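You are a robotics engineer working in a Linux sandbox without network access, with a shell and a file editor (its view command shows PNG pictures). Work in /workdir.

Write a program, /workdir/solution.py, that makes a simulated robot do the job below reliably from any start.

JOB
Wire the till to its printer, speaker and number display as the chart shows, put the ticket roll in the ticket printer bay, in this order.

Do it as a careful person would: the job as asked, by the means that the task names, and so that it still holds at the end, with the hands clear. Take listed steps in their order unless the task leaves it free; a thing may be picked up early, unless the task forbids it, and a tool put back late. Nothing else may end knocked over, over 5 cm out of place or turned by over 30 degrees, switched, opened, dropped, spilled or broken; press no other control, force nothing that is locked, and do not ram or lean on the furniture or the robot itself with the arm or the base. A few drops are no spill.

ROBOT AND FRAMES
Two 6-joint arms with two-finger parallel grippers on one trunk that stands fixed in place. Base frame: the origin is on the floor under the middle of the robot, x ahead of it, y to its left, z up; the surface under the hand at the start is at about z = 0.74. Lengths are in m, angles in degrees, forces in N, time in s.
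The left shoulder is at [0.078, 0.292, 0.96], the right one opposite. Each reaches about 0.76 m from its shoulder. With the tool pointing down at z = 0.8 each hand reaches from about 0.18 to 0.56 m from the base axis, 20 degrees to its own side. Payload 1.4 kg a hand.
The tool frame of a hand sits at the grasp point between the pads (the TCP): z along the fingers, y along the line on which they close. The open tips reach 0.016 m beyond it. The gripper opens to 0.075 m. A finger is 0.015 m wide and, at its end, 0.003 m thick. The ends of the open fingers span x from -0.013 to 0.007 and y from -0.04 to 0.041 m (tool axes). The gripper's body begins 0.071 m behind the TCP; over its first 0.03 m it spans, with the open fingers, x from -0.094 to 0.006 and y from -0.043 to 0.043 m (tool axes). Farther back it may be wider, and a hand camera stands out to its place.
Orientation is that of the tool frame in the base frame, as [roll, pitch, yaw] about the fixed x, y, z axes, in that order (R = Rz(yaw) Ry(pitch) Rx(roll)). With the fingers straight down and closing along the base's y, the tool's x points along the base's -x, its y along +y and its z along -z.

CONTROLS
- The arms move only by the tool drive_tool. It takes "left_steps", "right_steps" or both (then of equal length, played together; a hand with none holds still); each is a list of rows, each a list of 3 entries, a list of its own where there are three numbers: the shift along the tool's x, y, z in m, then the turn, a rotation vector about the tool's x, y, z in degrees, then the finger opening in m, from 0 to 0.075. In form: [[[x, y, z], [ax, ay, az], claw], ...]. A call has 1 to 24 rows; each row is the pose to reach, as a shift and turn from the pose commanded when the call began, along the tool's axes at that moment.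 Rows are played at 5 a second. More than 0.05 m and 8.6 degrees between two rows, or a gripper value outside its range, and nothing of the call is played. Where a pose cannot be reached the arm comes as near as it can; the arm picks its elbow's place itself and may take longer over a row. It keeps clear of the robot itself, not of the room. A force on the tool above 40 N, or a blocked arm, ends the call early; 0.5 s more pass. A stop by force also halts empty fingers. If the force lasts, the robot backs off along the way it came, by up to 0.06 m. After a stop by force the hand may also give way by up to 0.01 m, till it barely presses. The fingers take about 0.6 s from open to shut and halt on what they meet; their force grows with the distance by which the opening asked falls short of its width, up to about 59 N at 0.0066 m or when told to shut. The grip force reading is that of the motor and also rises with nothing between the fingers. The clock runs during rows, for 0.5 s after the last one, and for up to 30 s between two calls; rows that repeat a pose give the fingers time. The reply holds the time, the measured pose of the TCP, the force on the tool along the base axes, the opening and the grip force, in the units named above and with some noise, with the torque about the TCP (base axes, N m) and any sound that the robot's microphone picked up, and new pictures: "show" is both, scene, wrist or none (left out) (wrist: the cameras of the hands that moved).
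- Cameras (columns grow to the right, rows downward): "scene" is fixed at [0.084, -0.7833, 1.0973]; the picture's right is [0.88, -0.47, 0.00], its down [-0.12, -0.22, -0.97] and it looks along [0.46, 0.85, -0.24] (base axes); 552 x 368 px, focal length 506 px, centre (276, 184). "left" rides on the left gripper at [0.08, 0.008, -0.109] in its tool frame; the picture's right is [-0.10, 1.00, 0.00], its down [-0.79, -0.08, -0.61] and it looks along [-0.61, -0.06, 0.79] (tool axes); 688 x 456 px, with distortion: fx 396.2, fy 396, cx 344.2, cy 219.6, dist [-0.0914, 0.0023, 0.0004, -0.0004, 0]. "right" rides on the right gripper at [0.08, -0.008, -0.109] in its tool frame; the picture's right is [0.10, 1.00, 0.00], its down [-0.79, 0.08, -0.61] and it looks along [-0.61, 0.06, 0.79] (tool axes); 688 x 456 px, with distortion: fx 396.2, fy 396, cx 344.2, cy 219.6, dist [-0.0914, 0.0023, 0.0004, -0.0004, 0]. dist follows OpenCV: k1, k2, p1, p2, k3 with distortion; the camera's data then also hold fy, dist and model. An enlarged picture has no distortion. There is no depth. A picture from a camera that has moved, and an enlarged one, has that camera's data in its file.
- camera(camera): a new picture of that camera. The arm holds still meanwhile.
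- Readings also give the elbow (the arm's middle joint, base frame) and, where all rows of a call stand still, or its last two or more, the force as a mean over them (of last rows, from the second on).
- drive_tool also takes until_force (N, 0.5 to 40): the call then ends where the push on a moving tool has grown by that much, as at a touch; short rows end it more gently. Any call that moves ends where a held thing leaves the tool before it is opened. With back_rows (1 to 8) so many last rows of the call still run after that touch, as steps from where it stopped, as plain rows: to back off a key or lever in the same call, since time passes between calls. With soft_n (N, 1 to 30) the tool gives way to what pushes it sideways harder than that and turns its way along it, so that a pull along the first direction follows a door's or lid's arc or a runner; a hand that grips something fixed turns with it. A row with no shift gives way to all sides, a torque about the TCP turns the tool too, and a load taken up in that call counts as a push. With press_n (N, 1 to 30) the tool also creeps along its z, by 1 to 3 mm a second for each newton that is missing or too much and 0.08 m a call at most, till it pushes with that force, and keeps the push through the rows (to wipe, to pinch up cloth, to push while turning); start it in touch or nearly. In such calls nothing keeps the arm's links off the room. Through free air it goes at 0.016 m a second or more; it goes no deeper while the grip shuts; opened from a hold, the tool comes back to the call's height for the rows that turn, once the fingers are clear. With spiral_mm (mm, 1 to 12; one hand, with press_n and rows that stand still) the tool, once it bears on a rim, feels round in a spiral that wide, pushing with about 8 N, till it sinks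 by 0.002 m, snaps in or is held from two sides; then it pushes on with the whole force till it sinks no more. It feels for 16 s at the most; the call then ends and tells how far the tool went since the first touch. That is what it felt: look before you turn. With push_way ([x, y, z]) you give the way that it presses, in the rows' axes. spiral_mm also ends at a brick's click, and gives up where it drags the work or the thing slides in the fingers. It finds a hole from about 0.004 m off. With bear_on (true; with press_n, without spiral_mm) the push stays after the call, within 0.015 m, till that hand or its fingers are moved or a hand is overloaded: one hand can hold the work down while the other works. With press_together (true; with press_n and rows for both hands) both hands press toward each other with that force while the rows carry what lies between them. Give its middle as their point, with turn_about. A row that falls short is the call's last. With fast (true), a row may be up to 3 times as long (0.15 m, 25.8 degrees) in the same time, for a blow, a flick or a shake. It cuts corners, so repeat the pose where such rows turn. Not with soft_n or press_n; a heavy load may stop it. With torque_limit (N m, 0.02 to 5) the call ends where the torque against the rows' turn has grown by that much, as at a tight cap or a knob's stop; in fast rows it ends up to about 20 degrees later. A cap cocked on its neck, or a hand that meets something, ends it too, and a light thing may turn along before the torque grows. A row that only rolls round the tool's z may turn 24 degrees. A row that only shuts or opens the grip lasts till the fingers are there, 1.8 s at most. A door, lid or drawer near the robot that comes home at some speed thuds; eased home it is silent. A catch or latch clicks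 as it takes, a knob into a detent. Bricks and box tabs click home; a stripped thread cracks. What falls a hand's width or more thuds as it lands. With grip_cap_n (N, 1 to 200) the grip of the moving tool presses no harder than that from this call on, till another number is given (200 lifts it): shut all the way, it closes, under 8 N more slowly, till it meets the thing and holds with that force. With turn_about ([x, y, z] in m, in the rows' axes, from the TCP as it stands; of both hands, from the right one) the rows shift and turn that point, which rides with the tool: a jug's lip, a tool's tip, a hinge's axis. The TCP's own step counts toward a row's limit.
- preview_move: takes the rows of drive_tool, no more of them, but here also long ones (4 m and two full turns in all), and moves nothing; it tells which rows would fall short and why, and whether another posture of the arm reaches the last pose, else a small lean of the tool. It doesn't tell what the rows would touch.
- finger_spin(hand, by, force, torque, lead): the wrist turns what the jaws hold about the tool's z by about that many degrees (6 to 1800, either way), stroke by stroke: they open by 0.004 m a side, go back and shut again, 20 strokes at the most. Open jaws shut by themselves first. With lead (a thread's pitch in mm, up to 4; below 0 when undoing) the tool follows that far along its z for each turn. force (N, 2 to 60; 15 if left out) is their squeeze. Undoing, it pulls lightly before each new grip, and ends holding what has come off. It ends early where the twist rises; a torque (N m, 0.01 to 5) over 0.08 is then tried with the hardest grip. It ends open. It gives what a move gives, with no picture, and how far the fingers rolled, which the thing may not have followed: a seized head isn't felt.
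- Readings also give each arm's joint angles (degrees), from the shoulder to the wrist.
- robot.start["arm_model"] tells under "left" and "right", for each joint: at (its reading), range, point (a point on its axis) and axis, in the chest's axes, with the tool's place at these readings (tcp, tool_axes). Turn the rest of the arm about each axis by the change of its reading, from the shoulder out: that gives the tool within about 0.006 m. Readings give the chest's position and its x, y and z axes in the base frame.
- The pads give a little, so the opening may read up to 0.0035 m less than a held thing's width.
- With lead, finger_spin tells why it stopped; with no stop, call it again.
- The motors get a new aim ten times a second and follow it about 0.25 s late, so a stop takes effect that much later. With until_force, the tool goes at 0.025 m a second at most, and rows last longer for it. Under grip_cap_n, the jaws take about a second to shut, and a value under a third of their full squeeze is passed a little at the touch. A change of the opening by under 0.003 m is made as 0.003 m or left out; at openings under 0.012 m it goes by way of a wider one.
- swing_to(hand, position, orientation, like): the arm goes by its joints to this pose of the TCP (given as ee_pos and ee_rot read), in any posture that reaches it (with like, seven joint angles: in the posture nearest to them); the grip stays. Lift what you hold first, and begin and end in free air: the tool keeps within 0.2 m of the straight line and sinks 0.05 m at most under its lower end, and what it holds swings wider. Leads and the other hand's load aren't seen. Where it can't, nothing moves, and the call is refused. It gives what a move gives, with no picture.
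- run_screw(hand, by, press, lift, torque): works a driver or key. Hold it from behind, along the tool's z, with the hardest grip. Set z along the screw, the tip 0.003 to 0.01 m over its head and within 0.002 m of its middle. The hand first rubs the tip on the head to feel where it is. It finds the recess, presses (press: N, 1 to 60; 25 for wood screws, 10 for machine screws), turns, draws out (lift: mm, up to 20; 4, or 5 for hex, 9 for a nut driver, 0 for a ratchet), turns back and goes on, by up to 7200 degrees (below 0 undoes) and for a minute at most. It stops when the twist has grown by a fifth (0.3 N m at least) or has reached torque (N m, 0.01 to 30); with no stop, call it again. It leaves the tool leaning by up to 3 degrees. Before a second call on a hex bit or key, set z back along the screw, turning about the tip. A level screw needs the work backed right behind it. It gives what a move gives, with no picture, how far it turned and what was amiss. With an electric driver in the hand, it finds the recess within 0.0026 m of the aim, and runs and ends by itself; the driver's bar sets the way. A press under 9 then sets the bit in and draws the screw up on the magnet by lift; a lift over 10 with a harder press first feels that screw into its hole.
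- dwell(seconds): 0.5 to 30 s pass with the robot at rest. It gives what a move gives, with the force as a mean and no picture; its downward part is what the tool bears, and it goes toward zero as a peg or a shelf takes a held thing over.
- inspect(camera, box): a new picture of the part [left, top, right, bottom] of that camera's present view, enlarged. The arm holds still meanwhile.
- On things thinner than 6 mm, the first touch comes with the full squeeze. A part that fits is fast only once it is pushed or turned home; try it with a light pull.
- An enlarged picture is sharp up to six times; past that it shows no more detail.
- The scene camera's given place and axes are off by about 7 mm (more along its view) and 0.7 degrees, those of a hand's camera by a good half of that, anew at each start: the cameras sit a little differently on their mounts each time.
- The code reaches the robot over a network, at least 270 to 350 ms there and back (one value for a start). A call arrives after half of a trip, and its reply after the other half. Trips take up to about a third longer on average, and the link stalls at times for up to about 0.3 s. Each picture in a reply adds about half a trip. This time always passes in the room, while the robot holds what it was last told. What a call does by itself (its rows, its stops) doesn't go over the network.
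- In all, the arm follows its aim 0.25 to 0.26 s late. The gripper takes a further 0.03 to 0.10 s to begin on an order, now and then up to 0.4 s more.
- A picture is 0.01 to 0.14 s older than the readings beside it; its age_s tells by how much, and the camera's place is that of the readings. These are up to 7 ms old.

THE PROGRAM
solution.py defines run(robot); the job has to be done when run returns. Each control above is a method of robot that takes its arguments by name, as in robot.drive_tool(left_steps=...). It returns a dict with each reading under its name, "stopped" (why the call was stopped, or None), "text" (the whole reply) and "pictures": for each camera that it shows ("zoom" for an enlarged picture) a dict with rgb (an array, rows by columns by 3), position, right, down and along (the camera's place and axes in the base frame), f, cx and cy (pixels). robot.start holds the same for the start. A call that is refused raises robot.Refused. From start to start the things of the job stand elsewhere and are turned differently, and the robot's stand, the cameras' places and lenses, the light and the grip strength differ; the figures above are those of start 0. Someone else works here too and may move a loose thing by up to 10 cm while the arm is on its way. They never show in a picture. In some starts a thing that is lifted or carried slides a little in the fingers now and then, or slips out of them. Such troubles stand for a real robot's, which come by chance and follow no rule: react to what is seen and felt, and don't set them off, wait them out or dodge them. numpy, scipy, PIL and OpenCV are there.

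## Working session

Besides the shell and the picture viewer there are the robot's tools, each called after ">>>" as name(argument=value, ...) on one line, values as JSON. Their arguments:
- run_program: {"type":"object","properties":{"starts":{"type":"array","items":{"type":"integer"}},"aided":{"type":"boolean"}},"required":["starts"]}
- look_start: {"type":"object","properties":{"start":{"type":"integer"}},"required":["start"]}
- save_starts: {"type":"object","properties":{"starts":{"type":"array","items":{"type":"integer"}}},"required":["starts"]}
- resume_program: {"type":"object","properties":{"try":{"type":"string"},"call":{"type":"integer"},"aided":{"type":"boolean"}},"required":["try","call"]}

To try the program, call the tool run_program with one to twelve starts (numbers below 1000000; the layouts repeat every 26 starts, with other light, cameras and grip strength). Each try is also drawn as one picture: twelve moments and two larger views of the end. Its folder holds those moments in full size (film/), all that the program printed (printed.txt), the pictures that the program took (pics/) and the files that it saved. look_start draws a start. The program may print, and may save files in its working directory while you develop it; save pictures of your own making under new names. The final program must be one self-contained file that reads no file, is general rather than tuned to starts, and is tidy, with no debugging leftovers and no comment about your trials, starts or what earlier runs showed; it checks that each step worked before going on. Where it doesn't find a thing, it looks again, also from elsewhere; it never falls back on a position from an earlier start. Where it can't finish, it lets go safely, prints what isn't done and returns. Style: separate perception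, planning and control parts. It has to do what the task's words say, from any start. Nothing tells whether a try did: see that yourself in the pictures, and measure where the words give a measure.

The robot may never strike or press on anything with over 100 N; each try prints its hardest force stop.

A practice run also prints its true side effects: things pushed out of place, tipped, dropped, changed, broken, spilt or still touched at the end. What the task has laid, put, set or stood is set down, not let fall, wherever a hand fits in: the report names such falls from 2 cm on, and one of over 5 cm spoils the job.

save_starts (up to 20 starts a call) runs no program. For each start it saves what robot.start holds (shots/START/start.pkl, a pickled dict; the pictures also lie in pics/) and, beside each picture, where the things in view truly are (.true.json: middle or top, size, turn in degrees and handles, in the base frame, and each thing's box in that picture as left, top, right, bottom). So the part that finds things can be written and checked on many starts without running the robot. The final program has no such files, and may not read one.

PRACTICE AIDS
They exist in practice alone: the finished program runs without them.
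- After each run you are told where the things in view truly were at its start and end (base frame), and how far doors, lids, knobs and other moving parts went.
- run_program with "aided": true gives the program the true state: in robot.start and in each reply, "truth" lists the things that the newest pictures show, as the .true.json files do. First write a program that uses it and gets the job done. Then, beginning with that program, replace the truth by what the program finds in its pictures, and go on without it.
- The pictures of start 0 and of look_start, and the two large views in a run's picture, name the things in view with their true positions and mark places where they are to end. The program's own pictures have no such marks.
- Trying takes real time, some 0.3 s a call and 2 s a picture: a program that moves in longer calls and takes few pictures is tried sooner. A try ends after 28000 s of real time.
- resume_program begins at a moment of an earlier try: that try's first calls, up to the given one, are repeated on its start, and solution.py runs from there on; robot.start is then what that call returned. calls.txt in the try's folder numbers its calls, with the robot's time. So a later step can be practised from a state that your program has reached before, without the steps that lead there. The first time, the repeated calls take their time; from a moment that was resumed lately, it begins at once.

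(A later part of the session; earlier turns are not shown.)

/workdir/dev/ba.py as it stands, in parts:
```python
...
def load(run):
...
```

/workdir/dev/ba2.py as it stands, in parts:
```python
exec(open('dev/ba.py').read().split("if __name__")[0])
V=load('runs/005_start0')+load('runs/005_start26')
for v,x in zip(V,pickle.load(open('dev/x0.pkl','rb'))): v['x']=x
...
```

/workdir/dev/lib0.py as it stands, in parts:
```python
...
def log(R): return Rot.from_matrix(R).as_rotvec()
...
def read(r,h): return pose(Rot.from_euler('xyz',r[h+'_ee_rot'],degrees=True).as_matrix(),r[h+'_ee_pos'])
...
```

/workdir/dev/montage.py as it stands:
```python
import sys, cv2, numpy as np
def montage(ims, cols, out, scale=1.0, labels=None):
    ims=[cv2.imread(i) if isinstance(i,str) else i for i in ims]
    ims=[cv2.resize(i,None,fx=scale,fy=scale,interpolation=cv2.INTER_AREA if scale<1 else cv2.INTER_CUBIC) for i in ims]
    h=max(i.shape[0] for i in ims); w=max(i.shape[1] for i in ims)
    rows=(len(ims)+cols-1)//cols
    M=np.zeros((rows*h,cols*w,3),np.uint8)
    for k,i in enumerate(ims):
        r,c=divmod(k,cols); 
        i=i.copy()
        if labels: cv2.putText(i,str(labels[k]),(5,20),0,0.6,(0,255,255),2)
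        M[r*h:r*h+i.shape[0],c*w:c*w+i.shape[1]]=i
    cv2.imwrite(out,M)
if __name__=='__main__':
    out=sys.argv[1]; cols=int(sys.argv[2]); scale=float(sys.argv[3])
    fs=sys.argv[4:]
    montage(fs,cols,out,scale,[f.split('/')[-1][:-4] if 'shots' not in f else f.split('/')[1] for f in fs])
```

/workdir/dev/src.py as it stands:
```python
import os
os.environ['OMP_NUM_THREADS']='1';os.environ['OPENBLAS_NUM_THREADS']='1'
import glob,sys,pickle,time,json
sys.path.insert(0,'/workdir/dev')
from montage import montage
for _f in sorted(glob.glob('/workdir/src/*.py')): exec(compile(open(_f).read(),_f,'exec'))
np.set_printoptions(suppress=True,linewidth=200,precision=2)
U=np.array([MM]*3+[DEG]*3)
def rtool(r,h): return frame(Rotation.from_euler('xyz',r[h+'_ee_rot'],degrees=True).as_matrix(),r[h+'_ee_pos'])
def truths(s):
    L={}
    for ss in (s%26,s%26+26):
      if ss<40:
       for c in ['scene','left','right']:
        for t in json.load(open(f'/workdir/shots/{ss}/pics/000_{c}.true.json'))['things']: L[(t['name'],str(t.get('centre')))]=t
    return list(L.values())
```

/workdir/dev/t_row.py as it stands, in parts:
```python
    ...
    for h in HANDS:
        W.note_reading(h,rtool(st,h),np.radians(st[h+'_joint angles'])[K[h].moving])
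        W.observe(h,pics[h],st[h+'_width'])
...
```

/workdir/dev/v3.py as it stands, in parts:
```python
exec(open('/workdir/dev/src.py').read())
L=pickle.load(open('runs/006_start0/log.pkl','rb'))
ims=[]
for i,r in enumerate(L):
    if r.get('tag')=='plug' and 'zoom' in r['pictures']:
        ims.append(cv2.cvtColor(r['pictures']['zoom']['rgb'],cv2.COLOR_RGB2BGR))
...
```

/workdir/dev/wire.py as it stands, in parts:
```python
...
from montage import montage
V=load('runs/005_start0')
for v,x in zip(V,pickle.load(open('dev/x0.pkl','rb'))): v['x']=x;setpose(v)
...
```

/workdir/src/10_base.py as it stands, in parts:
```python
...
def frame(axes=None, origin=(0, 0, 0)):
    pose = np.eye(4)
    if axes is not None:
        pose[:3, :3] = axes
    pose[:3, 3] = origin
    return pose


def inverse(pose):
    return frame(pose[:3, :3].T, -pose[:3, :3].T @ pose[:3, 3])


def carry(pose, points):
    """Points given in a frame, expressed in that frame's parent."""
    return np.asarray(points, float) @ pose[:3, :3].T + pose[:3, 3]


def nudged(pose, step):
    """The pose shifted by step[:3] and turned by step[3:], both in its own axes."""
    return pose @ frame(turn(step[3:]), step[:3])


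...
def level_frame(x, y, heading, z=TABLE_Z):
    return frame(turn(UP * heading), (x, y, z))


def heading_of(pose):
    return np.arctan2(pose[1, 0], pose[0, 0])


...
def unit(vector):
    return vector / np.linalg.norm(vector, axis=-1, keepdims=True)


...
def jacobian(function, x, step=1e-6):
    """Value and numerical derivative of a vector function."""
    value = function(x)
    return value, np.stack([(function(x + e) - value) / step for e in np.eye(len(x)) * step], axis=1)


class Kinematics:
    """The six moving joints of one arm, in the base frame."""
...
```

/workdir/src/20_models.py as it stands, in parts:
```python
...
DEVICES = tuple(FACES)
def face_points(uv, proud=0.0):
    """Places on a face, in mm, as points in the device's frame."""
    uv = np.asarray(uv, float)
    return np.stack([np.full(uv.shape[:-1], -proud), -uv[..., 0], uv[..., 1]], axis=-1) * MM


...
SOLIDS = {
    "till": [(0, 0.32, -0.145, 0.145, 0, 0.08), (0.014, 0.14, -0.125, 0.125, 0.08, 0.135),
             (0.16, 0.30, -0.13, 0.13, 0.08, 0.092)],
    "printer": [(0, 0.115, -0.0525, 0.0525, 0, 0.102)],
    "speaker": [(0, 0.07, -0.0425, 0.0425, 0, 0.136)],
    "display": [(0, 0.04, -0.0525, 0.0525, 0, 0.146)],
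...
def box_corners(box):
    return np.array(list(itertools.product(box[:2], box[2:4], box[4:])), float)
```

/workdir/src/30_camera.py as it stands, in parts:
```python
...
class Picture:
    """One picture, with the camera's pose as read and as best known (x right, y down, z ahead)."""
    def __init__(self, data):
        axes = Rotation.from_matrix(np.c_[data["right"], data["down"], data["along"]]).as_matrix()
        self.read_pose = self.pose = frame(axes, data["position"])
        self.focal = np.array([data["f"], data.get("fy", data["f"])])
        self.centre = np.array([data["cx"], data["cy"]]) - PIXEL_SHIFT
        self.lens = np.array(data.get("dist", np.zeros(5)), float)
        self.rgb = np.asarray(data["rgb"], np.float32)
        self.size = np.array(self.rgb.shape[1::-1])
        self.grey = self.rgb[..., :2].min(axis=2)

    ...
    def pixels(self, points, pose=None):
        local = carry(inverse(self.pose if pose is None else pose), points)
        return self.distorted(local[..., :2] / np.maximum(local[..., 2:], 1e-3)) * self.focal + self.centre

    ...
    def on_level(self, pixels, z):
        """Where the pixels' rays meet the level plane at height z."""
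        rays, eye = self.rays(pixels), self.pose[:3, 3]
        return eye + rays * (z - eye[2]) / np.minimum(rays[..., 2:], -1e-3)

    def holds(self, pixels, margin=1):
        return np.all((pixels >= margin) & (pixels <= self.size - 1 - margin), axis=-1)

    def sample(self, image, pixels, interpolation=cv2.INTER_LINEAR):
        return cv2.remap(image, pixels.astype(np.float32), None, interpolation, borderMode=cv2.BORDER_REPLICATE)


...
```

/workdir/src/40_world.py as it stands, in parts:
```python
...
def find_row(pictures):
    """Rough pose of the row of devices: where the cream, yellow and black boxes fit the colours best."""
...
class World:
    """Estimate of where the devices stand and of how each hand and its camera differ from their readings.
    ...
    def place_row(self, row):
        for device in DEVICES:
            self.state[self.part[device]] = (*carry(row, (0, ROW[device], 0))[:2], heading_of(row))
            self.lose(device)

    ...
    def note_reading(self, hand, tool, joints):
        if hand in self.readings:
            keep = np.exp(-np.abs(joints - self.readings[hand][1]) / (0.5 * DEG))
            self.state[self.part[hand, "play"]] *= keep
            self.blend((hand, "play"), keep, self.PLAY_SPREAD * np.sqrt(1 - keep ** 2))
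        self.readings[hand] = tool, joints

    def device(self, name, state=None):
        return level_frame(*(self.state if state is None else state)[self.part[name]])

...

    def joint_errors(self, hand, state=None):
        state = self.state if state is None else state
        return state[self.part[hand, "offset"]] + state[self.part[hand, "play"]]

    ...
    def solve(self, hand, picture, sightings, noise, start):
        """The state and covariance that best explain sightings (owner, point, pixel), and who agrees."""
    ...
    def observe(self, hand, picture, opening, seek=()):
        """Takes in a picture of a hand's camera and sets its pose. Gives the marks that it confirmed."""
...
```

View /workdir/dev/m0.png

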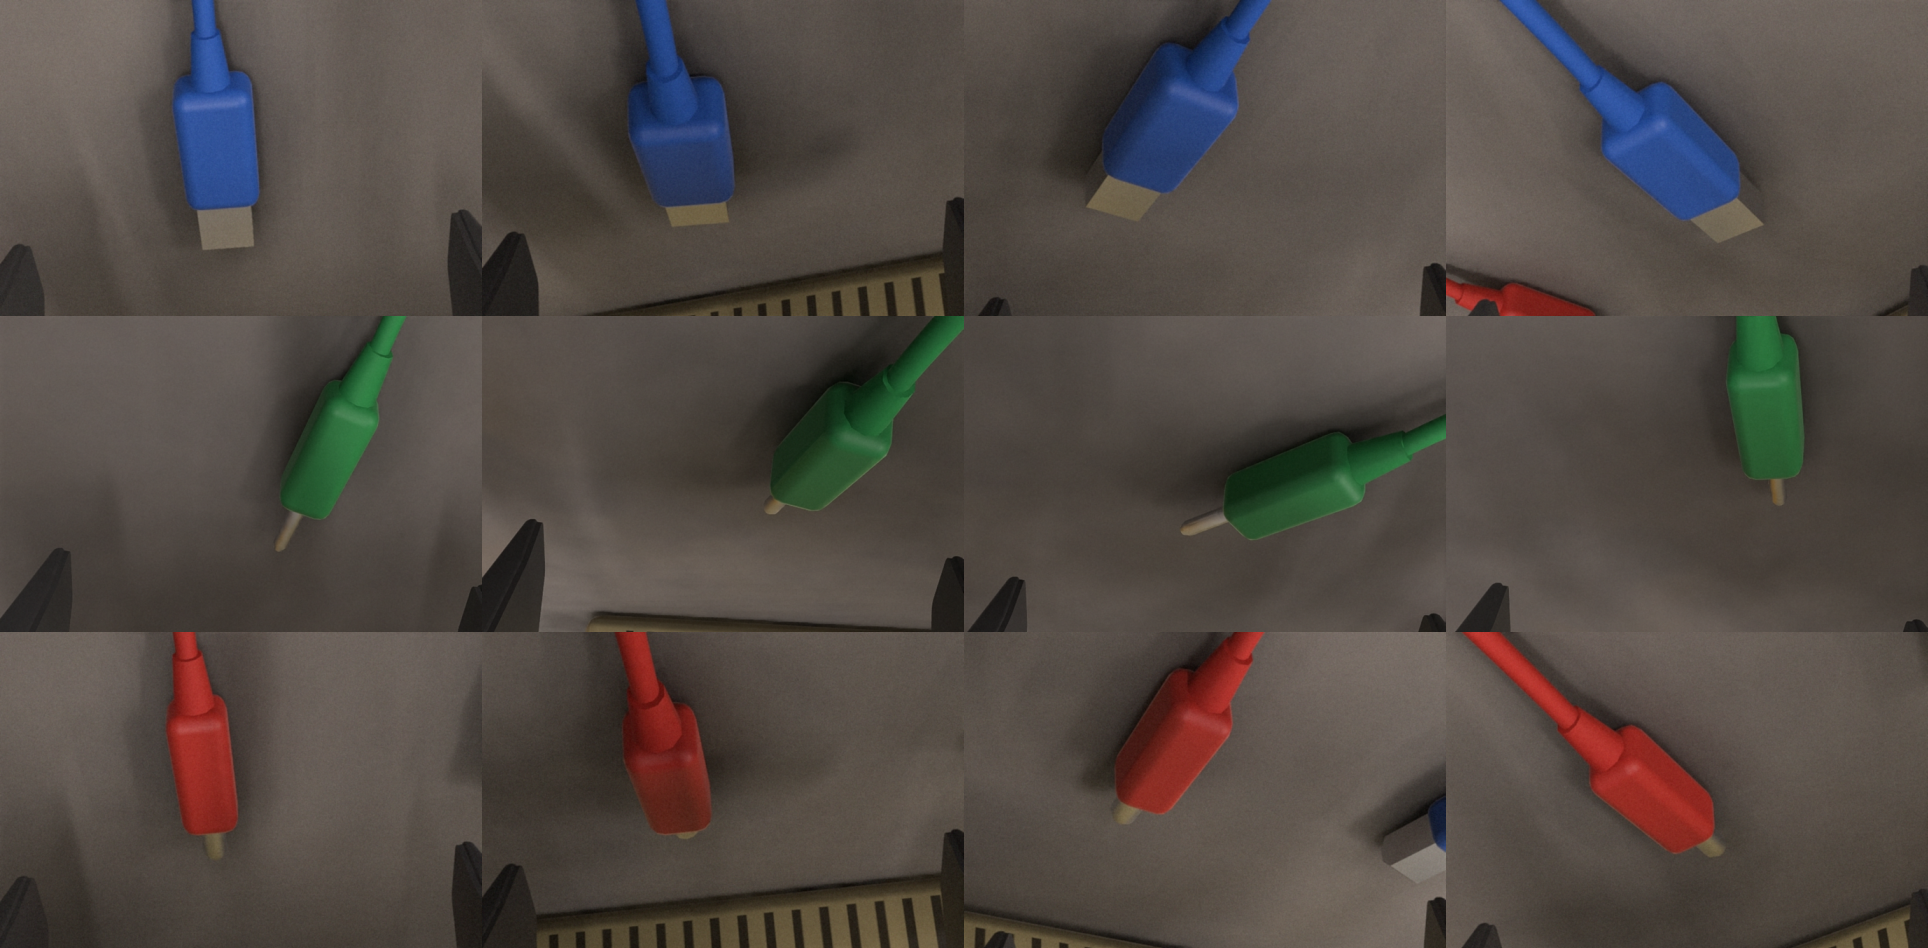

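View /workdir/start0/pics/000_scene.png

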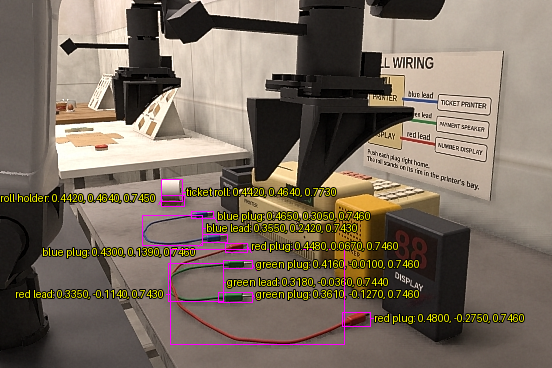

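```bash
cd /workdir; cat > dev/v4.py <<'E'
exec(open('/workdir/dev/src.py').read())
ims=[]
for run in ['005_start0','005_start26']:
  L=pickle.load(open(f'runs/{run}/log.pkl','rb'))
  kin={h:Kinematics(L[0],h) for h in HANDS}
  W=World(kin)
  for h in HANDS: W.note_reading(h,rtool(L[0],h),np.radians(L[0][h+'_joint angles'])[kin[h].moving])
  pics=[Picture(L[0]['pictures'][c]) for c in ('scene','left','right')]
  row,sc=find_row(pics); W.place_row(row)
  for i,r in enumerate(L):
    if 'left_ee_pos' in r:
      for h in HANDS: W.note_reading(h,rtool(r,h),np.radians(r[h+'_joint angles'])[kin[h].moving])
      last=r
    for c,d in r['pictures'].items():
      if c=='scene': continue
      h=c if c!='zoom' else min(HANDS,key=lambda h:np.linalg.norm(np.subtract(last[h+'_ee_pos'],d['position'])))
      P=Picture(d); t=time.time()
      seen=W.observe(h,P,last[h+'_width'],seek=DEVICES if c!='zoom' else ())
      print(run,i,c,h,{d:sum(s[0]==d for s in seen) for d in DEVICES if any(s[0]==d for s in seen)},sorted(W.found),sorted(W.fingers_seen),'%.1fs'%(time.time()-t))
      if c=='zoom':
        for dev in ('till','printer'):
          u=-90 if dev=='till' else 0
          g=np.stack(np.meshgrid(np.arange(-10,10,0.06)+u,np.arange(8,-8,-0.06)+42),-1)
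          px=P.pixels(carry(W.device(dev),face_points(g,0.3)))
          if P.holds(px).all() and dev in [s[0] for s in seen]: ims.append(np.clip(P.sample(P.rgb,px,cv2.INTER_CUBIC)[...,::-1]*2.5,0,255).astype(np.uint8))
  for k,v in W.part.items():
    sc=U if k[1]=='mount' else (np.array([MM,MM,DEG]) if k in DEVICES else DEG)
    print(k,W.state[v]/sc,np.sqrt(np.diag(W.covariance))[v]/sc)
montage(ims[:12],4,'dev/m0.png')
E
python dev/v4.py | cut -c1-170 | awk 'NR<22 || !/^005/'
```

```text
005_start0 0 right right {} [] ['right'] 0.8s
005_start0 0 left left {} [] ['left', 'right'] 0.9s
005_start0 1 left left {'till': 12, 'printer': 8} ['printer', 'till'] ['left', 'right'] 0.8s
005_start0 2 zoom left {'printer': 8} ['printer', 'till'] ['left', 'right'] 0.2s
005_start0 3 left left {'printer': 8} ['printer', 'till'] ['left', 'right'] 0.2s
005_start0 4 zoom left {'printer': 8} ['printer', 'till'] ['left', 'right'] 0.2s
005_start0 5 left left {'till': 5, 'printer': 8} ['printer', 'till'] ['left', 'right'] 0.3s
005_start0 6 zoom left {'printer': 8} ['printer', 'till'] ['left', 'right'] 0.2s
005_start0 7 left left {'till': 11, 'printer': 8} ['printer', 'till'] ['left', 'right'] 0.3s
005_start0 8 zoom left {'printer': 8} ['printer', 'till'] ['left', 'right'] 0.2s
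005_start0 9 left left {'till': 11, 'printer': 8} ['printer', 'till'] ['left', 'right'] 0.3s
005_start0 10 zoom left {'printer': 8} ['printer', 'till'] ['left', 'right'] 0.2s
005_start0 11 left left {'till': 29, 'printer': 7} ['printer', 'till'] ['left', 'right'] 0.6s
005_start0 12 zoom left {'till': 14} ['printer', 'till'] ['left', 'right'] 0.3s
005_start0 13 left left {'till': 13} ['printer', 'till'] ['left', 'right'] 0.4s
005_start0 14 zoom left {'till': 14} ['printer', 'till'] ['left', 'right'] 0.3s
005_start0 15 left left {'till': 25} ['printer', 'till'] ['left', 'right'] 0.3s
005_start0 16 zoom left {'till': 14} ['printer', 'till'] ['left', 'right'] 0.3s
005_start0 17 left left {'till': 21, 'printer': 8} ['printer', 'till'] ['left', 'right'] 0.5s
005_start0 18 zoom left {'till': 15} ['printer', 'till'] ['left', 'right'] 0.3s
005_start0 19 left left {'till': 27, 'printer': 4} ['printer', 'till'] ['left', 'right'] 0.4s
till [507.77  37.25   4.11] [1.43 1.65 0.36]
printer [529.15 293.13  -2.11] [1.01 1.56 0.26]
speaker [ 518.99 -154.81    3.18] [0.85 1.36 0.21]
display [ 526.54 -289.63    3.44] [0.99 1.37 0.24]
('left', 'offset') [ 1.72  0.62  0.03  2.06 -0.15  0.28] [0.19 0.16 0.24 0.17 0.14 0.17]
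('left', 'play') [ 0.1  -0.04  0.04  0.07 -0.12  0.21] [0.12 0.09 0.12 0.14 0.2  0.17]
('left', 'mount') [-1.27 -0.4   2.74  0.48 -0.59 -0.44] [0.25 0.49 0.23 0.15 0.11 0.13]
('right', 'offset') [ 3.55  0.52  0.07  2.56  1.12 -0.22] [0.17 0.16 0.24 0.21 0.18 0.25]
('right', 'play') [-0.  0. -0.  0.  0. -0.] [0.28 0.15 0.15 0.25 0.25 0.35]
('right', 'mount') [ 1.19 -3.62 -2.43  0.51 -0.16  0.89] [0.37 0.61 0.41 0.17 0.14 0.21]
till [517.33  53.02   5.02] [1.   1.64 0.22]
printer [528.15 307.34  -0.46] [1.06 1.62 0.23]
speaker [ 524.51 -182.88   -0.33] [1.08 1.58 0.2 ]
display [ 523.82 -317.87   -0.11] [1.36 1.58 0.23]
('left', 'offset') [ 0.04  0.48  0.2   2.07 -0.08  0.37] [0.2  0.16 0.25 0.17 0.14 0.17]
('left', 'play') [-0.04 -0.08  0.04  0.13 -0.17  0.14] [0.11 0.09 0.12 0.14 0.17 0.15]
('left', 'mount') [ 1.11  1.02  2.69 -0.1  -0.44  0.08] [0.25 0.46 0.23 0.14 0.11 0.13]
('right', 'offset') [0.09 0.61 0.12 2.84 1.12 0.49] [0.18 0.2  0.3  0.2  0.13 0.2 ]
('right', 'play') [-0.  0. -0.  0.  0. -0.] [0.28 0.15 0.15 0.25 0.25 0.35]
('right', 'mount') [-4.62  2.69  9.22 -0.02 -0.72 -0.31] [0.29 0.47 0.3  0.14 0.12 0.17]
```

View /workdir/dev/m0.png

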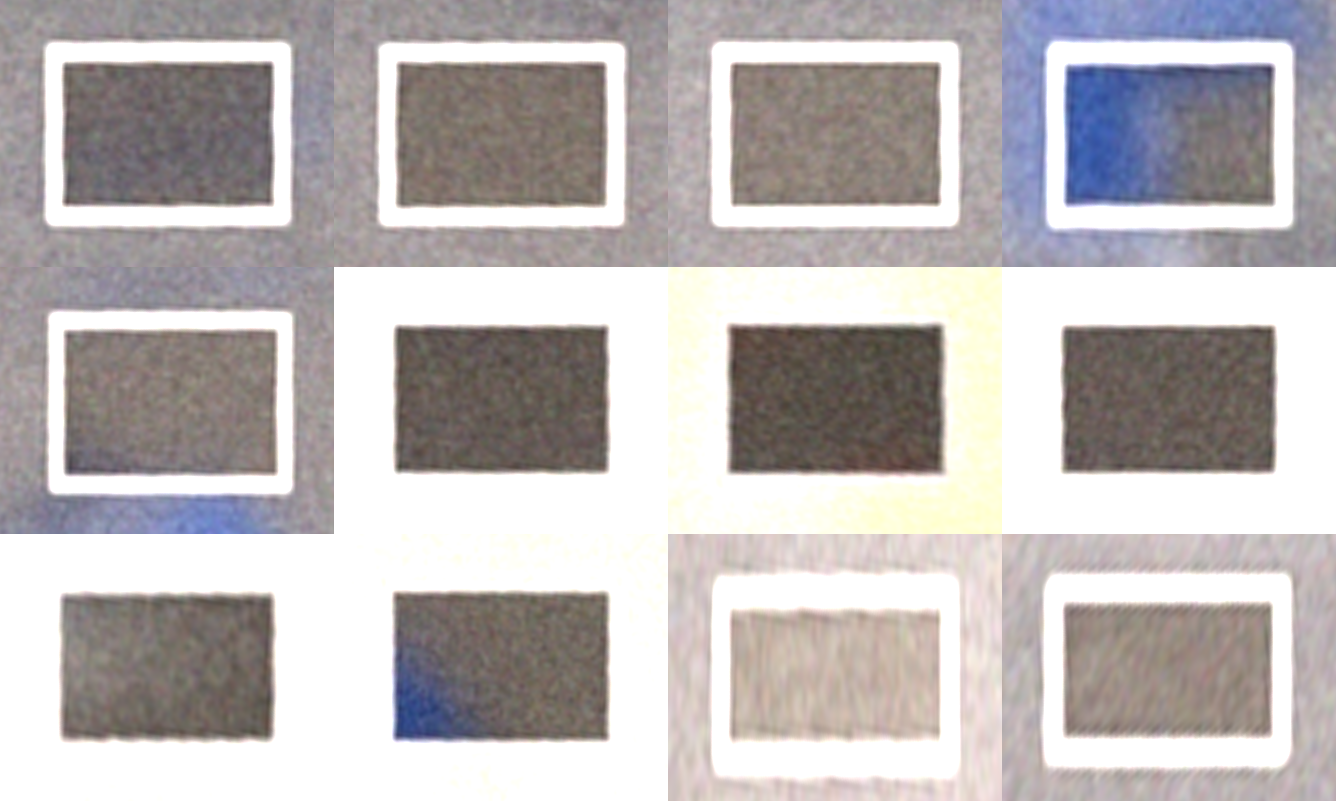

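```bash
cd /workdir
cat > src/25_plugs.py <<'E'


@dataclass(frozen=True)
class Lead:
    """A lead and the shape of its two plugs.

    A plug's frame sits in the middle of the front of its body: x along the tip, z up as it lies.
    """
    colour: str
    device: str
    width: float
    length: float
    tip: float
    height: float = 12 * MM
    rounding: float = 2.2 * MM
    boot: float = 12 * MM
    boot_radii: tuple = (4.0 * MM, 2.7 * MM)

    @property
    def middle(self):
        return np.array([-self.length / 2, 0, 0])


LEADS = (Lead("blue", "printer", 16 * MM, 26 * MM, 13 * MM),
         Lead("green", "speaker", 12 * MM, 26 * MM, 14 * MM),
         Lead("red", "display", 12 * MM, 26 * MM, 10 * MM))
E
cat > src/50_outlines.py <<'E'


# ======================================================================================
# Perception: plugs
# ======================================================================================

def tint(picture, colour):
    """How much more of the colour each pixel has than grey, cream or yellow would."""
    red, green, blue = np.moveaxis(picture.rgb, 2, 0)
    return {"blue": lambda: blue - np.maximum(red, green),
            "green": lambda: green - np.maximum(red, blue),
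            "red": lambda: 0.7 * (red - 2 * green + np.minimum(green, blue))}[colour]()


def tinted(picture, colour):
    """The tint as a share of the brightness."""
    return tint(picture, colour) / (picture.rgb.max(axis=2) + 12)


def hull_outline(corners, eye, rounding, spacing):
    """Points and outward normals along the outline of a rounded convex body, as seen from the eye."""
    ahead = unit(corners.mean(axis=0) - eye)
    across = unit(np.cross(ahead, np.eye(3)[np.abs(ahead).argmin()]))
    local = (corners - eye) @ np.c_[across, np.cross(ahead, across), ahead]
    order = cv2.convexHull((local[:, :2] / local[:, 2:]).astype(np.float32), returnPoints=False).ravel()
    starts, ends = corners[order], corners[np.roll(order, -1)]
    sides = unit(np.cross(starts - eye, ends - eye))
    sides *= -np.sign(sides @ ahead)[:, None]
    points, normals = [starts], [unit(sides + np.roll(sides, 1, axis=0))]
    for start, end, side in zip(starts, ends, sides):
        count = int(np.linalg.norm(np.cross(end - start, ahead)) / spacing)
        points.append(start + np.outer((np.arange(count) + 0.5) / max(count, 1), end - start))
        normals.append(np.tile(side, (count, 1)))
    points, normals = np.vstack(points), np.vstack(normals)
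    return points + rounding * normals, normals


def plug_outline(lead, eye):
    """Points and outward normals along the outline of a plug's body and boot, in its frame."""
    r = lead.rounding
    core = box_corners((r - lead.length, -r, r - lead.width / 2, lead.width / 2 - r,
                        r - lead.height / 2, lead.height / 2 - r))
    body, body_normals = hull_outline(core, eye, r, 0.9 * MM)
    share = np.linspace(0, 1, 12)
    axis = np.outer(-lead.length - share * lead.boot, (1, 0, 0))
    radii = np.interp(share, (0, 1), lead.boot_radii)
    stub = np.vstack([axis, axis[-1] - np.outer(np.arange(1, 6), (1.5 * MM, 0, 0))])
    off_stub = np.linalg.norm(np.cross(unit(body - eye)[:, None], stub - eye), axis=2)
    free = (off_stub > np.pad(radii, (0, 5), "edge") + 0.7 * MM).all(axis=1)
    side = unit(np.cross((1, 0, 0), eye))
    boot_normals = np.repeat([side, -side], len(axis) - 2, axis=0)
    boot = np.tile(axis[1:-1], (2, 1)) + boot_normals * np.tile(radii[1:-1], 2)[:, None]
    depth = np.linalg.norm(body - eye, axis=1).mean()
    beyond = (eye + unit(boot - eye) * depth) @ body_normals.T - np.sum(body * body_normals, axis=1)
    clear = beyond.max(axis=1) > 1.0 * MM
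    return np.vstack([body[free], boot[clear]]), np.vstack([body_normals[free], boot_normals[clear]])


def seek_edges(picture, image, pixels, ways, reach, least_step):
    """How far along each way (pixels) the image falls most steeply, and whether it does so clearly."""
    step = max(0.5, reach / 12)
    offsets = np.arange(-reach - 3 * step, reach + 3.01 * step, step)
    lines = picture.sample(image, pixels[:, None] + offsets[:, None] * ways[:, None])
    fall = -ndimage.gaussian_filter1d(lines, 1.6, axis=1, order=1, mode="nearest")
    nearness = np.exp(-0.5 * (offsets / reach) ** 2)
    at = np.clip((fall * nearness).argmax(axis=1), 1, len(offsets) - 2)
    rows = np.arange(len(at))
    before, best, after = fall[rows, at - 1], fall[rows, at], fall[rows, at + 1]
    fine = 0.5 * (before - after) / np.minimum(before - 2 * best + after, -1e-9)
    inner, outer = lines[rows, np.maximum(at - 4, 0)], lines[rows, np.minimum(at + 4, len(offsets) - 1)]
    clear = (inner - outer > least_step) & (np.abs(fine) < 1) & picture.holds(pixels, margin=2)
    return offsets[at] + np.clip(fine, -1, 1) * step, clear, inner, outer


def fit_outline(picture, outline, edges, pose, spread, reaches, guess=None):
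    """Moves a body until its outline lies on the picture's edges.

    outline(eye) gives its points and normals, edges(pixels, ways, reach) the offsets of the edges
    and which were found. The body is taken to lie within the spread (a step's six parts) of the
    pose. Gives its pose and the share of the outline that the picture confirms.
    """
    step = np.zeros(6) if guess is None else gap(pose, guess)
    eye = picture.pose[:3, 3]
    share = 0.0
    for reach in reaches:
        placed = nudged(pose, step)
        points, normals = outline(carry(inverse(placed), eye))
        pixels = picture.pixels(carry(placed, points))
        ways = picture.pixels(carry(placed, points + normals * MM)) - pixels
        scale = np.median(np.linalg.norm(ways, axis=1))
        ways = unit(ways)
        offsets, found = edges(pixels, ways, max(reach / MM * scale, 1.5))
        if found.sum() < 10:
            return placed, 0.0
        points, ways, goals = points[found], ways[found], (pixels + ways * offsets[:, None])[found]
        noise = 0.3 + 0.1 * scale

        def misfit(trial):
            return np.sum((picture.pixels(carry(nudged(pose, trial), points)) - goals) * ways, axis=1) / noise

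        for slack in (0.6, 0.3):
            error, slope = jacobian(misfit, step)
            weight = 1 / (1 + (error / max(slack * reach / MM * scale / noise, 1.0)) ** 2) ** 2
            information = slope.T @ (slope * weight[:, None]) + np.diag(spread ** -2.0)
            step = step - np.linalg.solve(information, slope.T @ (weight * error) + step / spread ** 2)
        share = (np.abs(misfit(step)) < 2).sum() / len(found)
    return nudged(pose, step), share


def fit_plug(picture, lead, pose, spread, reach, guess=None):
    image = tint(picture, lead.colour)

    def edges(pixels, ways, reach):
        offsets, clear, inner, outer = seek_edges(picture, image, pixels, ways, reach, 7)
        return offsets, clear & (inner > 10) & (outer < 0.6 * inner)

    reaches = np.geomspace(reach, 0.7 * MM, 5)
    return fit_outline(picture, lambda eye: plug_outline(lead, eye), edges, pose, spread, reaches, guess)


LYING_SPREAD = np.array([0.02, 0.02, 1.0 * MM, 2 * DEG, 2 * DEG, 30 * DEG])


def lying_plugs(picture, lead, world):
    """The lead's plugs that lie on the table, as (pose, share of the outline seen)."""
    level = TABLE_Z + lead.height / 2
    mask = cv2.GaussianBlur(tinted(picture, lead.colour), (0, 0), 0.8) > 0.2
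    mask = cv2.morphologyEx(mask.astype(np.uint8), cv2.MORPH_CLOSE, np.ones((3, 3), np.uint8))
    inside = cv2.distanceTransform(mask, cv2.DIST_L2, 5)
    rows, columns = np.nonzero(inside > 2)
    depth = (picture.on_level(np.c_[columns, rows], level) - picture.pose[:3, 3]) @ picture.pose[:3, 2]
    thick = np.zeros(mask.shape, bool)
    thick[rows, columns] = (inside[rows, columns] * depth / picture.focal[0] > 4.6 * MM) & (depth < 1.2)
    labels, count = ndimage.label(thick)
    soft = cv2.GaussianBlur(mask.astype(np.float32), (0, 0), 1.0)
    plugs = []
    for row, column in ndimage.center_of_mass(thick, labels, np.arange(1, count + 1)):
        middle = picture.on_level((column, row), level)
        if world.hides(picture.pose[:3, 3], middle):
            continue
        guesses = []
        for heading in np.arange(0, 360, 12) * DEG:
            pose = level_frame(*middle[:2], heading, level) @ frame(None, -lead.middle)
            points, normals = plug_outline(lead, carry(inverse(pose), picture.pose[:3, 3]))
            bands = points + normals * np.array([-1.5 * MM, 1.5 * MM])[:, None, None]
            inner, outer = picture.sample(soft, picture.pixels(carry(pose, bands))).mean(axis=1)
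            guesses.append((inner - outer, pose))
        scores = np.array([score for score, _ in guesses])
        peaks = np.flatnonzero((scores >= np.roll(scores, 1)) & (scores >= np.roll(scores, -1)))
        fits = [fit_plug(picture, lead, guesses[i][1], LYING_SPREAD, 4 * MM)
                for i in sorted(peaks, key=lambda i: -scores[i])[:3] if scores[i] > 0.25]
        plugs += sorted(fits, key=lambda fit: -fit[1])[:1]
    return [plug for plug in plugs if plug[1] > 0.6]
E
python - <<'E'
import re
p='/workdir/src/40_world.py'
s=open(p).read()
s=s.replace('''    def joint_errors(self, hand, state=None):''','''    def clearance(self, points):
        """Distance of each point from the nearest device; negative inside one."""
        distances = []
        for device, boxes in SOLIDS.items():
            local = carry(inverse(self.device(device)), points)
            distances += [box_distance(local, box) for box in boxes]
        return np.min(distances, axis=0)

    def hides(self, eye, point):
        return self.clearance(np.linspace(eye, point, 60)).min() < 0

    def joint_errors(self, hand, state=None):''')
open(p,'w').write(s)
p='/workdir/src/20_models.py'
s=open(p).read()
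s+='''

def box_distance(points, box):
    """Distance of points from a box; negative inside it."""
    beyond = np.maximum(np.array(box[::2]) - points, points - np.array(box[1::2]))
    return np.linalg.norm(np.maximum(beyond, 0), axis=-1) + np.minimum(beyond.max(axis=-1), 0)
'''
open(p,'w').write(s)
E
cat > dev/replay.py <<'E'
def replay(run,seek=DEVICES):
  L=pickle.load(open(f'/workdir/runs/{run}/log.pkl','rb'))
  kin={h:Kinematics(L[0],h) for h in HANDS}
  W=World(kin)
  pics=[Picture(L[0]['pictures'][c]) for c in ('scene','left','right')]
  row,sc=find_row(pics); W.place_row(row)
  for i,r in enumerate(L):
    if 'left_ee_pos' in r:
      for h in HANDS: W.note_reading(h,rtool(r,h),np.radians(r[h+'_joint angles'])[kin[h].moving])
      last=r
    for c,d in r.get('pictures',{}).items():
      if c=='scene' or (c=='zoom' and r.get('tag')=='side'): continue
      h=c if c!='zoom' else min(HANDS,key=lambda h:np.linalg.norm(np.subtract(last[h+'_ee_pos'],d['position'])))
      P=Picture(d)
      seen=W.observe(h,P,last[h+'_width'],seek=seek if c!='zoom' else ())
      yield i,r,c,h,P,W,seen
def bgr(P): return np.ascontiguousarray(P.rgb[...,::-1].astype(np.uint8))
def dots(im,px,col=(0,255,255),r=1):
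    for p in px: cv2.circle(im,(int(round(p[0]*16)),int(round(p[1]*16))),int(r*16),col,-1,cv2.LINE_AA,4)
def draw_plug(im,P,lead,pose,col=(0,255,255),r=1):
    pts,_=plug_outline(lead,carry(inverse(pose),P.pose[:3,3]))
    dots(im,P.pixels(carry(pose,pts)),col,r)
    dots(im,P.pixels(carry(pose,[[lead.tip,0,0]])),(255,0,255),2*r)
E
echo "exec(open('/workdir/dev/replay.py').read())" >> dev/src.py
cat > dev/t_plug.py <<'E'
exec(open('/workdir/dev/src.py').read())
ims=[];keep=[]
for i,r,c,h,P,W,seen in replay('006_start0'):
    if r.get('tag')!='plug': continue
    im=bgr(P)
    for lead in LEADS:
        t=time.time()
        for pose,share in lying_plugs(P,lead,W):
            print(i,c,lead.colour,pose[:3,3]*1000,'%.1f'%(heading_of(pose)/DEG),'%.2f'%share,'%.2fs'%(time.time()-t))
            draw_plug(im,P,lead,pose)
            if c=='zoom': keep.append((P,lead.colour,pose))
    if c=='zoom': ims.append(im)
montage(ims,4,'dev/m0.png',0.7)
pickle.dump([(P.__dict__,c,p) for P,c,p in keep],open('dev/plugs.pkl','wb'))
E
python dev/t_plug.py
```

```text
10 left blue [444.54 130.02 746.49] -12.2 0.98 0.11s
10 left green [430.59 -25.99 744.29] -24.1 0.85 0.09s
11 zoom blue [444.02 130.12 747.22] -12.2 0.96 0.09s
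12 left blue [446.79 127.27 750.29] -11.4 0.88 0.09s
12 left red [471.56  52.69 749.49] 6.2 0.82 0.17s
13 zoom blue [444.84 127.85 751.03] -11.7 0.98 0.09s
14 left blue [444.93 128.12 748.06] -14.5 0.86 0.15s
14 left blue [483.23 297.9  745.63] -12.8 0.83 0.15s
14 left red [467.24  57.94 747.39] 5.3 0.89 0.10s
15 zoom blue [445.47 128.22 747.94] -15.1 0.87 0.10s
16 left blue [447.69 126.34 747.18] -12.9 0.83 0.09s
16 left green [431.76 -32.58 747.09] -24.4 0.84 0.15s
16 left green [ 372.6  -156.12  746.38] -26.5 0.77 0.15s
16 left red [470.5   49.99 745.76] -1.0 0.76 0.17s
17 zoom blue [446.88 127.43 748.53] -8.3 0.84 0.11s
18 right green [428.21  -3.23 745.37] -24.7 0.86 0.13s
18 right red [469.07  83.15 745.81] 4.1 0.82 0.09s
19 zoom green [426.8   -3.28 747.45] -25.0 0.92 0.08s
20 right green [429.76  -3.08 748.06] -28.3 0.94 0.14s
20 right red [471.57  85.24 752.55] 0.1 0.89 0.15s
21 zoom green [430.27  -3.08 747.99] -28.2 0.99 0.09s
22 right blue [435.89 125.19 745.08] -15.1 0.84 0.17s
22 right blue [471.89 288.77 745.05] -14.7 0.95 0.17s
22 right green [422.96 -21.4  742.01] -27.9 0.74 0.09s
23 zoom green [424.66 -20.59 740.62] -29.1 0.79 0.11s
24 right green [417.57 -21.33 743.95] -24.9 0.97 0.13s
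24 right green [ 363.05 -139.45  742.92] -18.8 0.96 0.14s
24 right red [454.96  60.34 742.16] 4.1 0.97 0.14s
24 right red [ 484.4  -279.61  743.76] 21.0 0.88 0.14s
25 zoom green [418.07 -21.61 743.49] -24.7 0.88 0.09s
26 left blue [444.   128.34 744.1 ] -12.5 0.78 0.08s
26 left green [427.95 -24.26 745.48] -25.5 0.83 0.09s
26 left red [462.74  59.21 746.05] 3.7 0.97 0.09s
27 zoom red [461.82  59.32 747.4 ] 4.0 0.99 0.09s
28 left blue [443.73 127.14 749.14] -16.7 0.83 0.11s
28 left green [429.86 -27.08 750.68] -22.8 0.97 0.10s
28 left red [467.44  57.84 748.83] 4.8 0.86 0.10s
29 zoom red [464.24  58.05 750.45] 4.9 0.97 0.10s
30 left blue [432.81 129.76 744.56] -14.3 0.87 0.16s
30 left blue [468.27 292.84 744.9 ] -11.5 0.88 0.16s
30 left red [453.15  62.59 742.73] 1.3 0.89 0.11s
31 zoom red [453.26  62.78 742.67] 1.3 0.95 0.11s
32 left green [418.52 -20.71 742.67] -21.4 0.89 0.10s
32 left red [454.41  61.8  741.78] 6.9 0.97 0.15s
32 left red [ 481.38 -273.42  744.53] 35.1 0.66 0.15s
33 zoom red [455.07  61.52 741.35] 8.2 0.95 0.10s
```

```bash
cd /workdir; cat > dev/t_dims.py <<'E'
exec(open('/workdir/dev/src.py').read())
import dataclasses
D=pickle.load(open('dev/plugs.pkl','rb'))
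ims=[]
for lead in LEADS:
    items=[]
    for d,c,p in D:
        if c==lead.colour:
            P=Picture.__new__(Picture);P.__dict__.update(d);items.append([P,p])
    wide=np.array([20*MM]*3+[4*DEG,4*DEG,10*DEG])
    def cost(x,show=False):
        l=dataclasses.replace(lead,length=x[0]*MM,rounding=x[1]*MM,boot_radii=(x[2]*MM,x[3]*MM),height=x[4]*MM)
        tot=[]
        for it in items:
            P,p=it
            q,sh=fit_plug(P,l,p,wide,1.5*MM)
            pts,n=plug_outline(l,carry(inverse(q),P.pose[:3,3]))
            px=P.pixels(carry(q,pts));w=P.pixels(carry(q,pts+n*MM))-px;sc=np.linalg.norm(w,axis=1)
            off,clear,_,_=seek_edges(P,tint(P,l.colour),px,unit(w),6,7)
            e=np.clip(off/sc,-.4,.4)[clear]
            tot.append(np.mean(e**2))
            if show:
                im=bgr(P);draw_plug(im,P,l,q);c=P.pixels(carry(q,[-.015,0,0])).astype(int);c=np.clip(c,170,P.size-170)
                ims.append(im[c[1]-170:c[1]+170,c[0]-170:c[0]+170]); print(gap(p,q)/U,sh,np.sqrt(tot[-1]))
        return np.mean(tot)
    from scipy.optimize import minimize
    x0=np.array([26,2.2,4,2.7,12.])
    r=minimize(cost,x0,method='Nelder-Mead',options=dict(maxfev=120,initial_simplex=np.vstack([x0,x0+np.diag([1.5,.4,.3,.3,.4])])))
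    print(lead.colour,r.x,np.sqrt(r.fun));cost(r.x,True)
montage(ims,4,'dev/m0.png',1.2)
E
python dev/t_dims.py
```

```text
blue [28.29  2.85  3.97  2.6  11.87] 0.04553523292163311
[ 1.34 -0.11 -1.51  1.31  2.56 -0.21] 1.0 0.039589848993095166
[-1.    0.03  0.61 -0.41  3.29 -0.82] 0.9827586206896551 0.05074775343894014
[-0.92 -0.5   0.91  0.49  6.57  3.45] 1.0 0.04922264518690171
[-0.88  0.66  0.8  -4.17  6.48 -4.63] 1.0 0.04157247078678826
green [28.11  2.62  4.19  2.6  11.66] 0.051831630311169864
[ 1.57  0.45 -2.1  -3.53  2.12  0.54] 1.0 0.049072262579057536
[-2.39 -1.09  1.52  1.06  4.53  3.46] 1.0 0.05177075834603445
[-0.59 -1.11  0.77  6.93  3.46  4.33] 0.9753086419753086 0.06384925836658105
[ 2.11 -0.2  -1.37  2.35  1.37 -0.21] 0.8923076923076924 0.03976236203423086
red [28.52  2.81  3.95  2.59 11.58] 0.05501735101810947
[ 1.94 -0.16 -2.22  2.14  2.79 -0.28] 1.0 0.036927639234850575
[-1.79  0.16  1.15 -0.39  3.31 -0.87] 1.0 0.0627674369930288
[-0.53 -0.19  0.52 -3.98  7.23  3.71] 0.9859154929577465 0.05342388111791839
[-1.14  0.74  1.28  3.59  7.36 -4.76] 1.0 0.062850003121439
```

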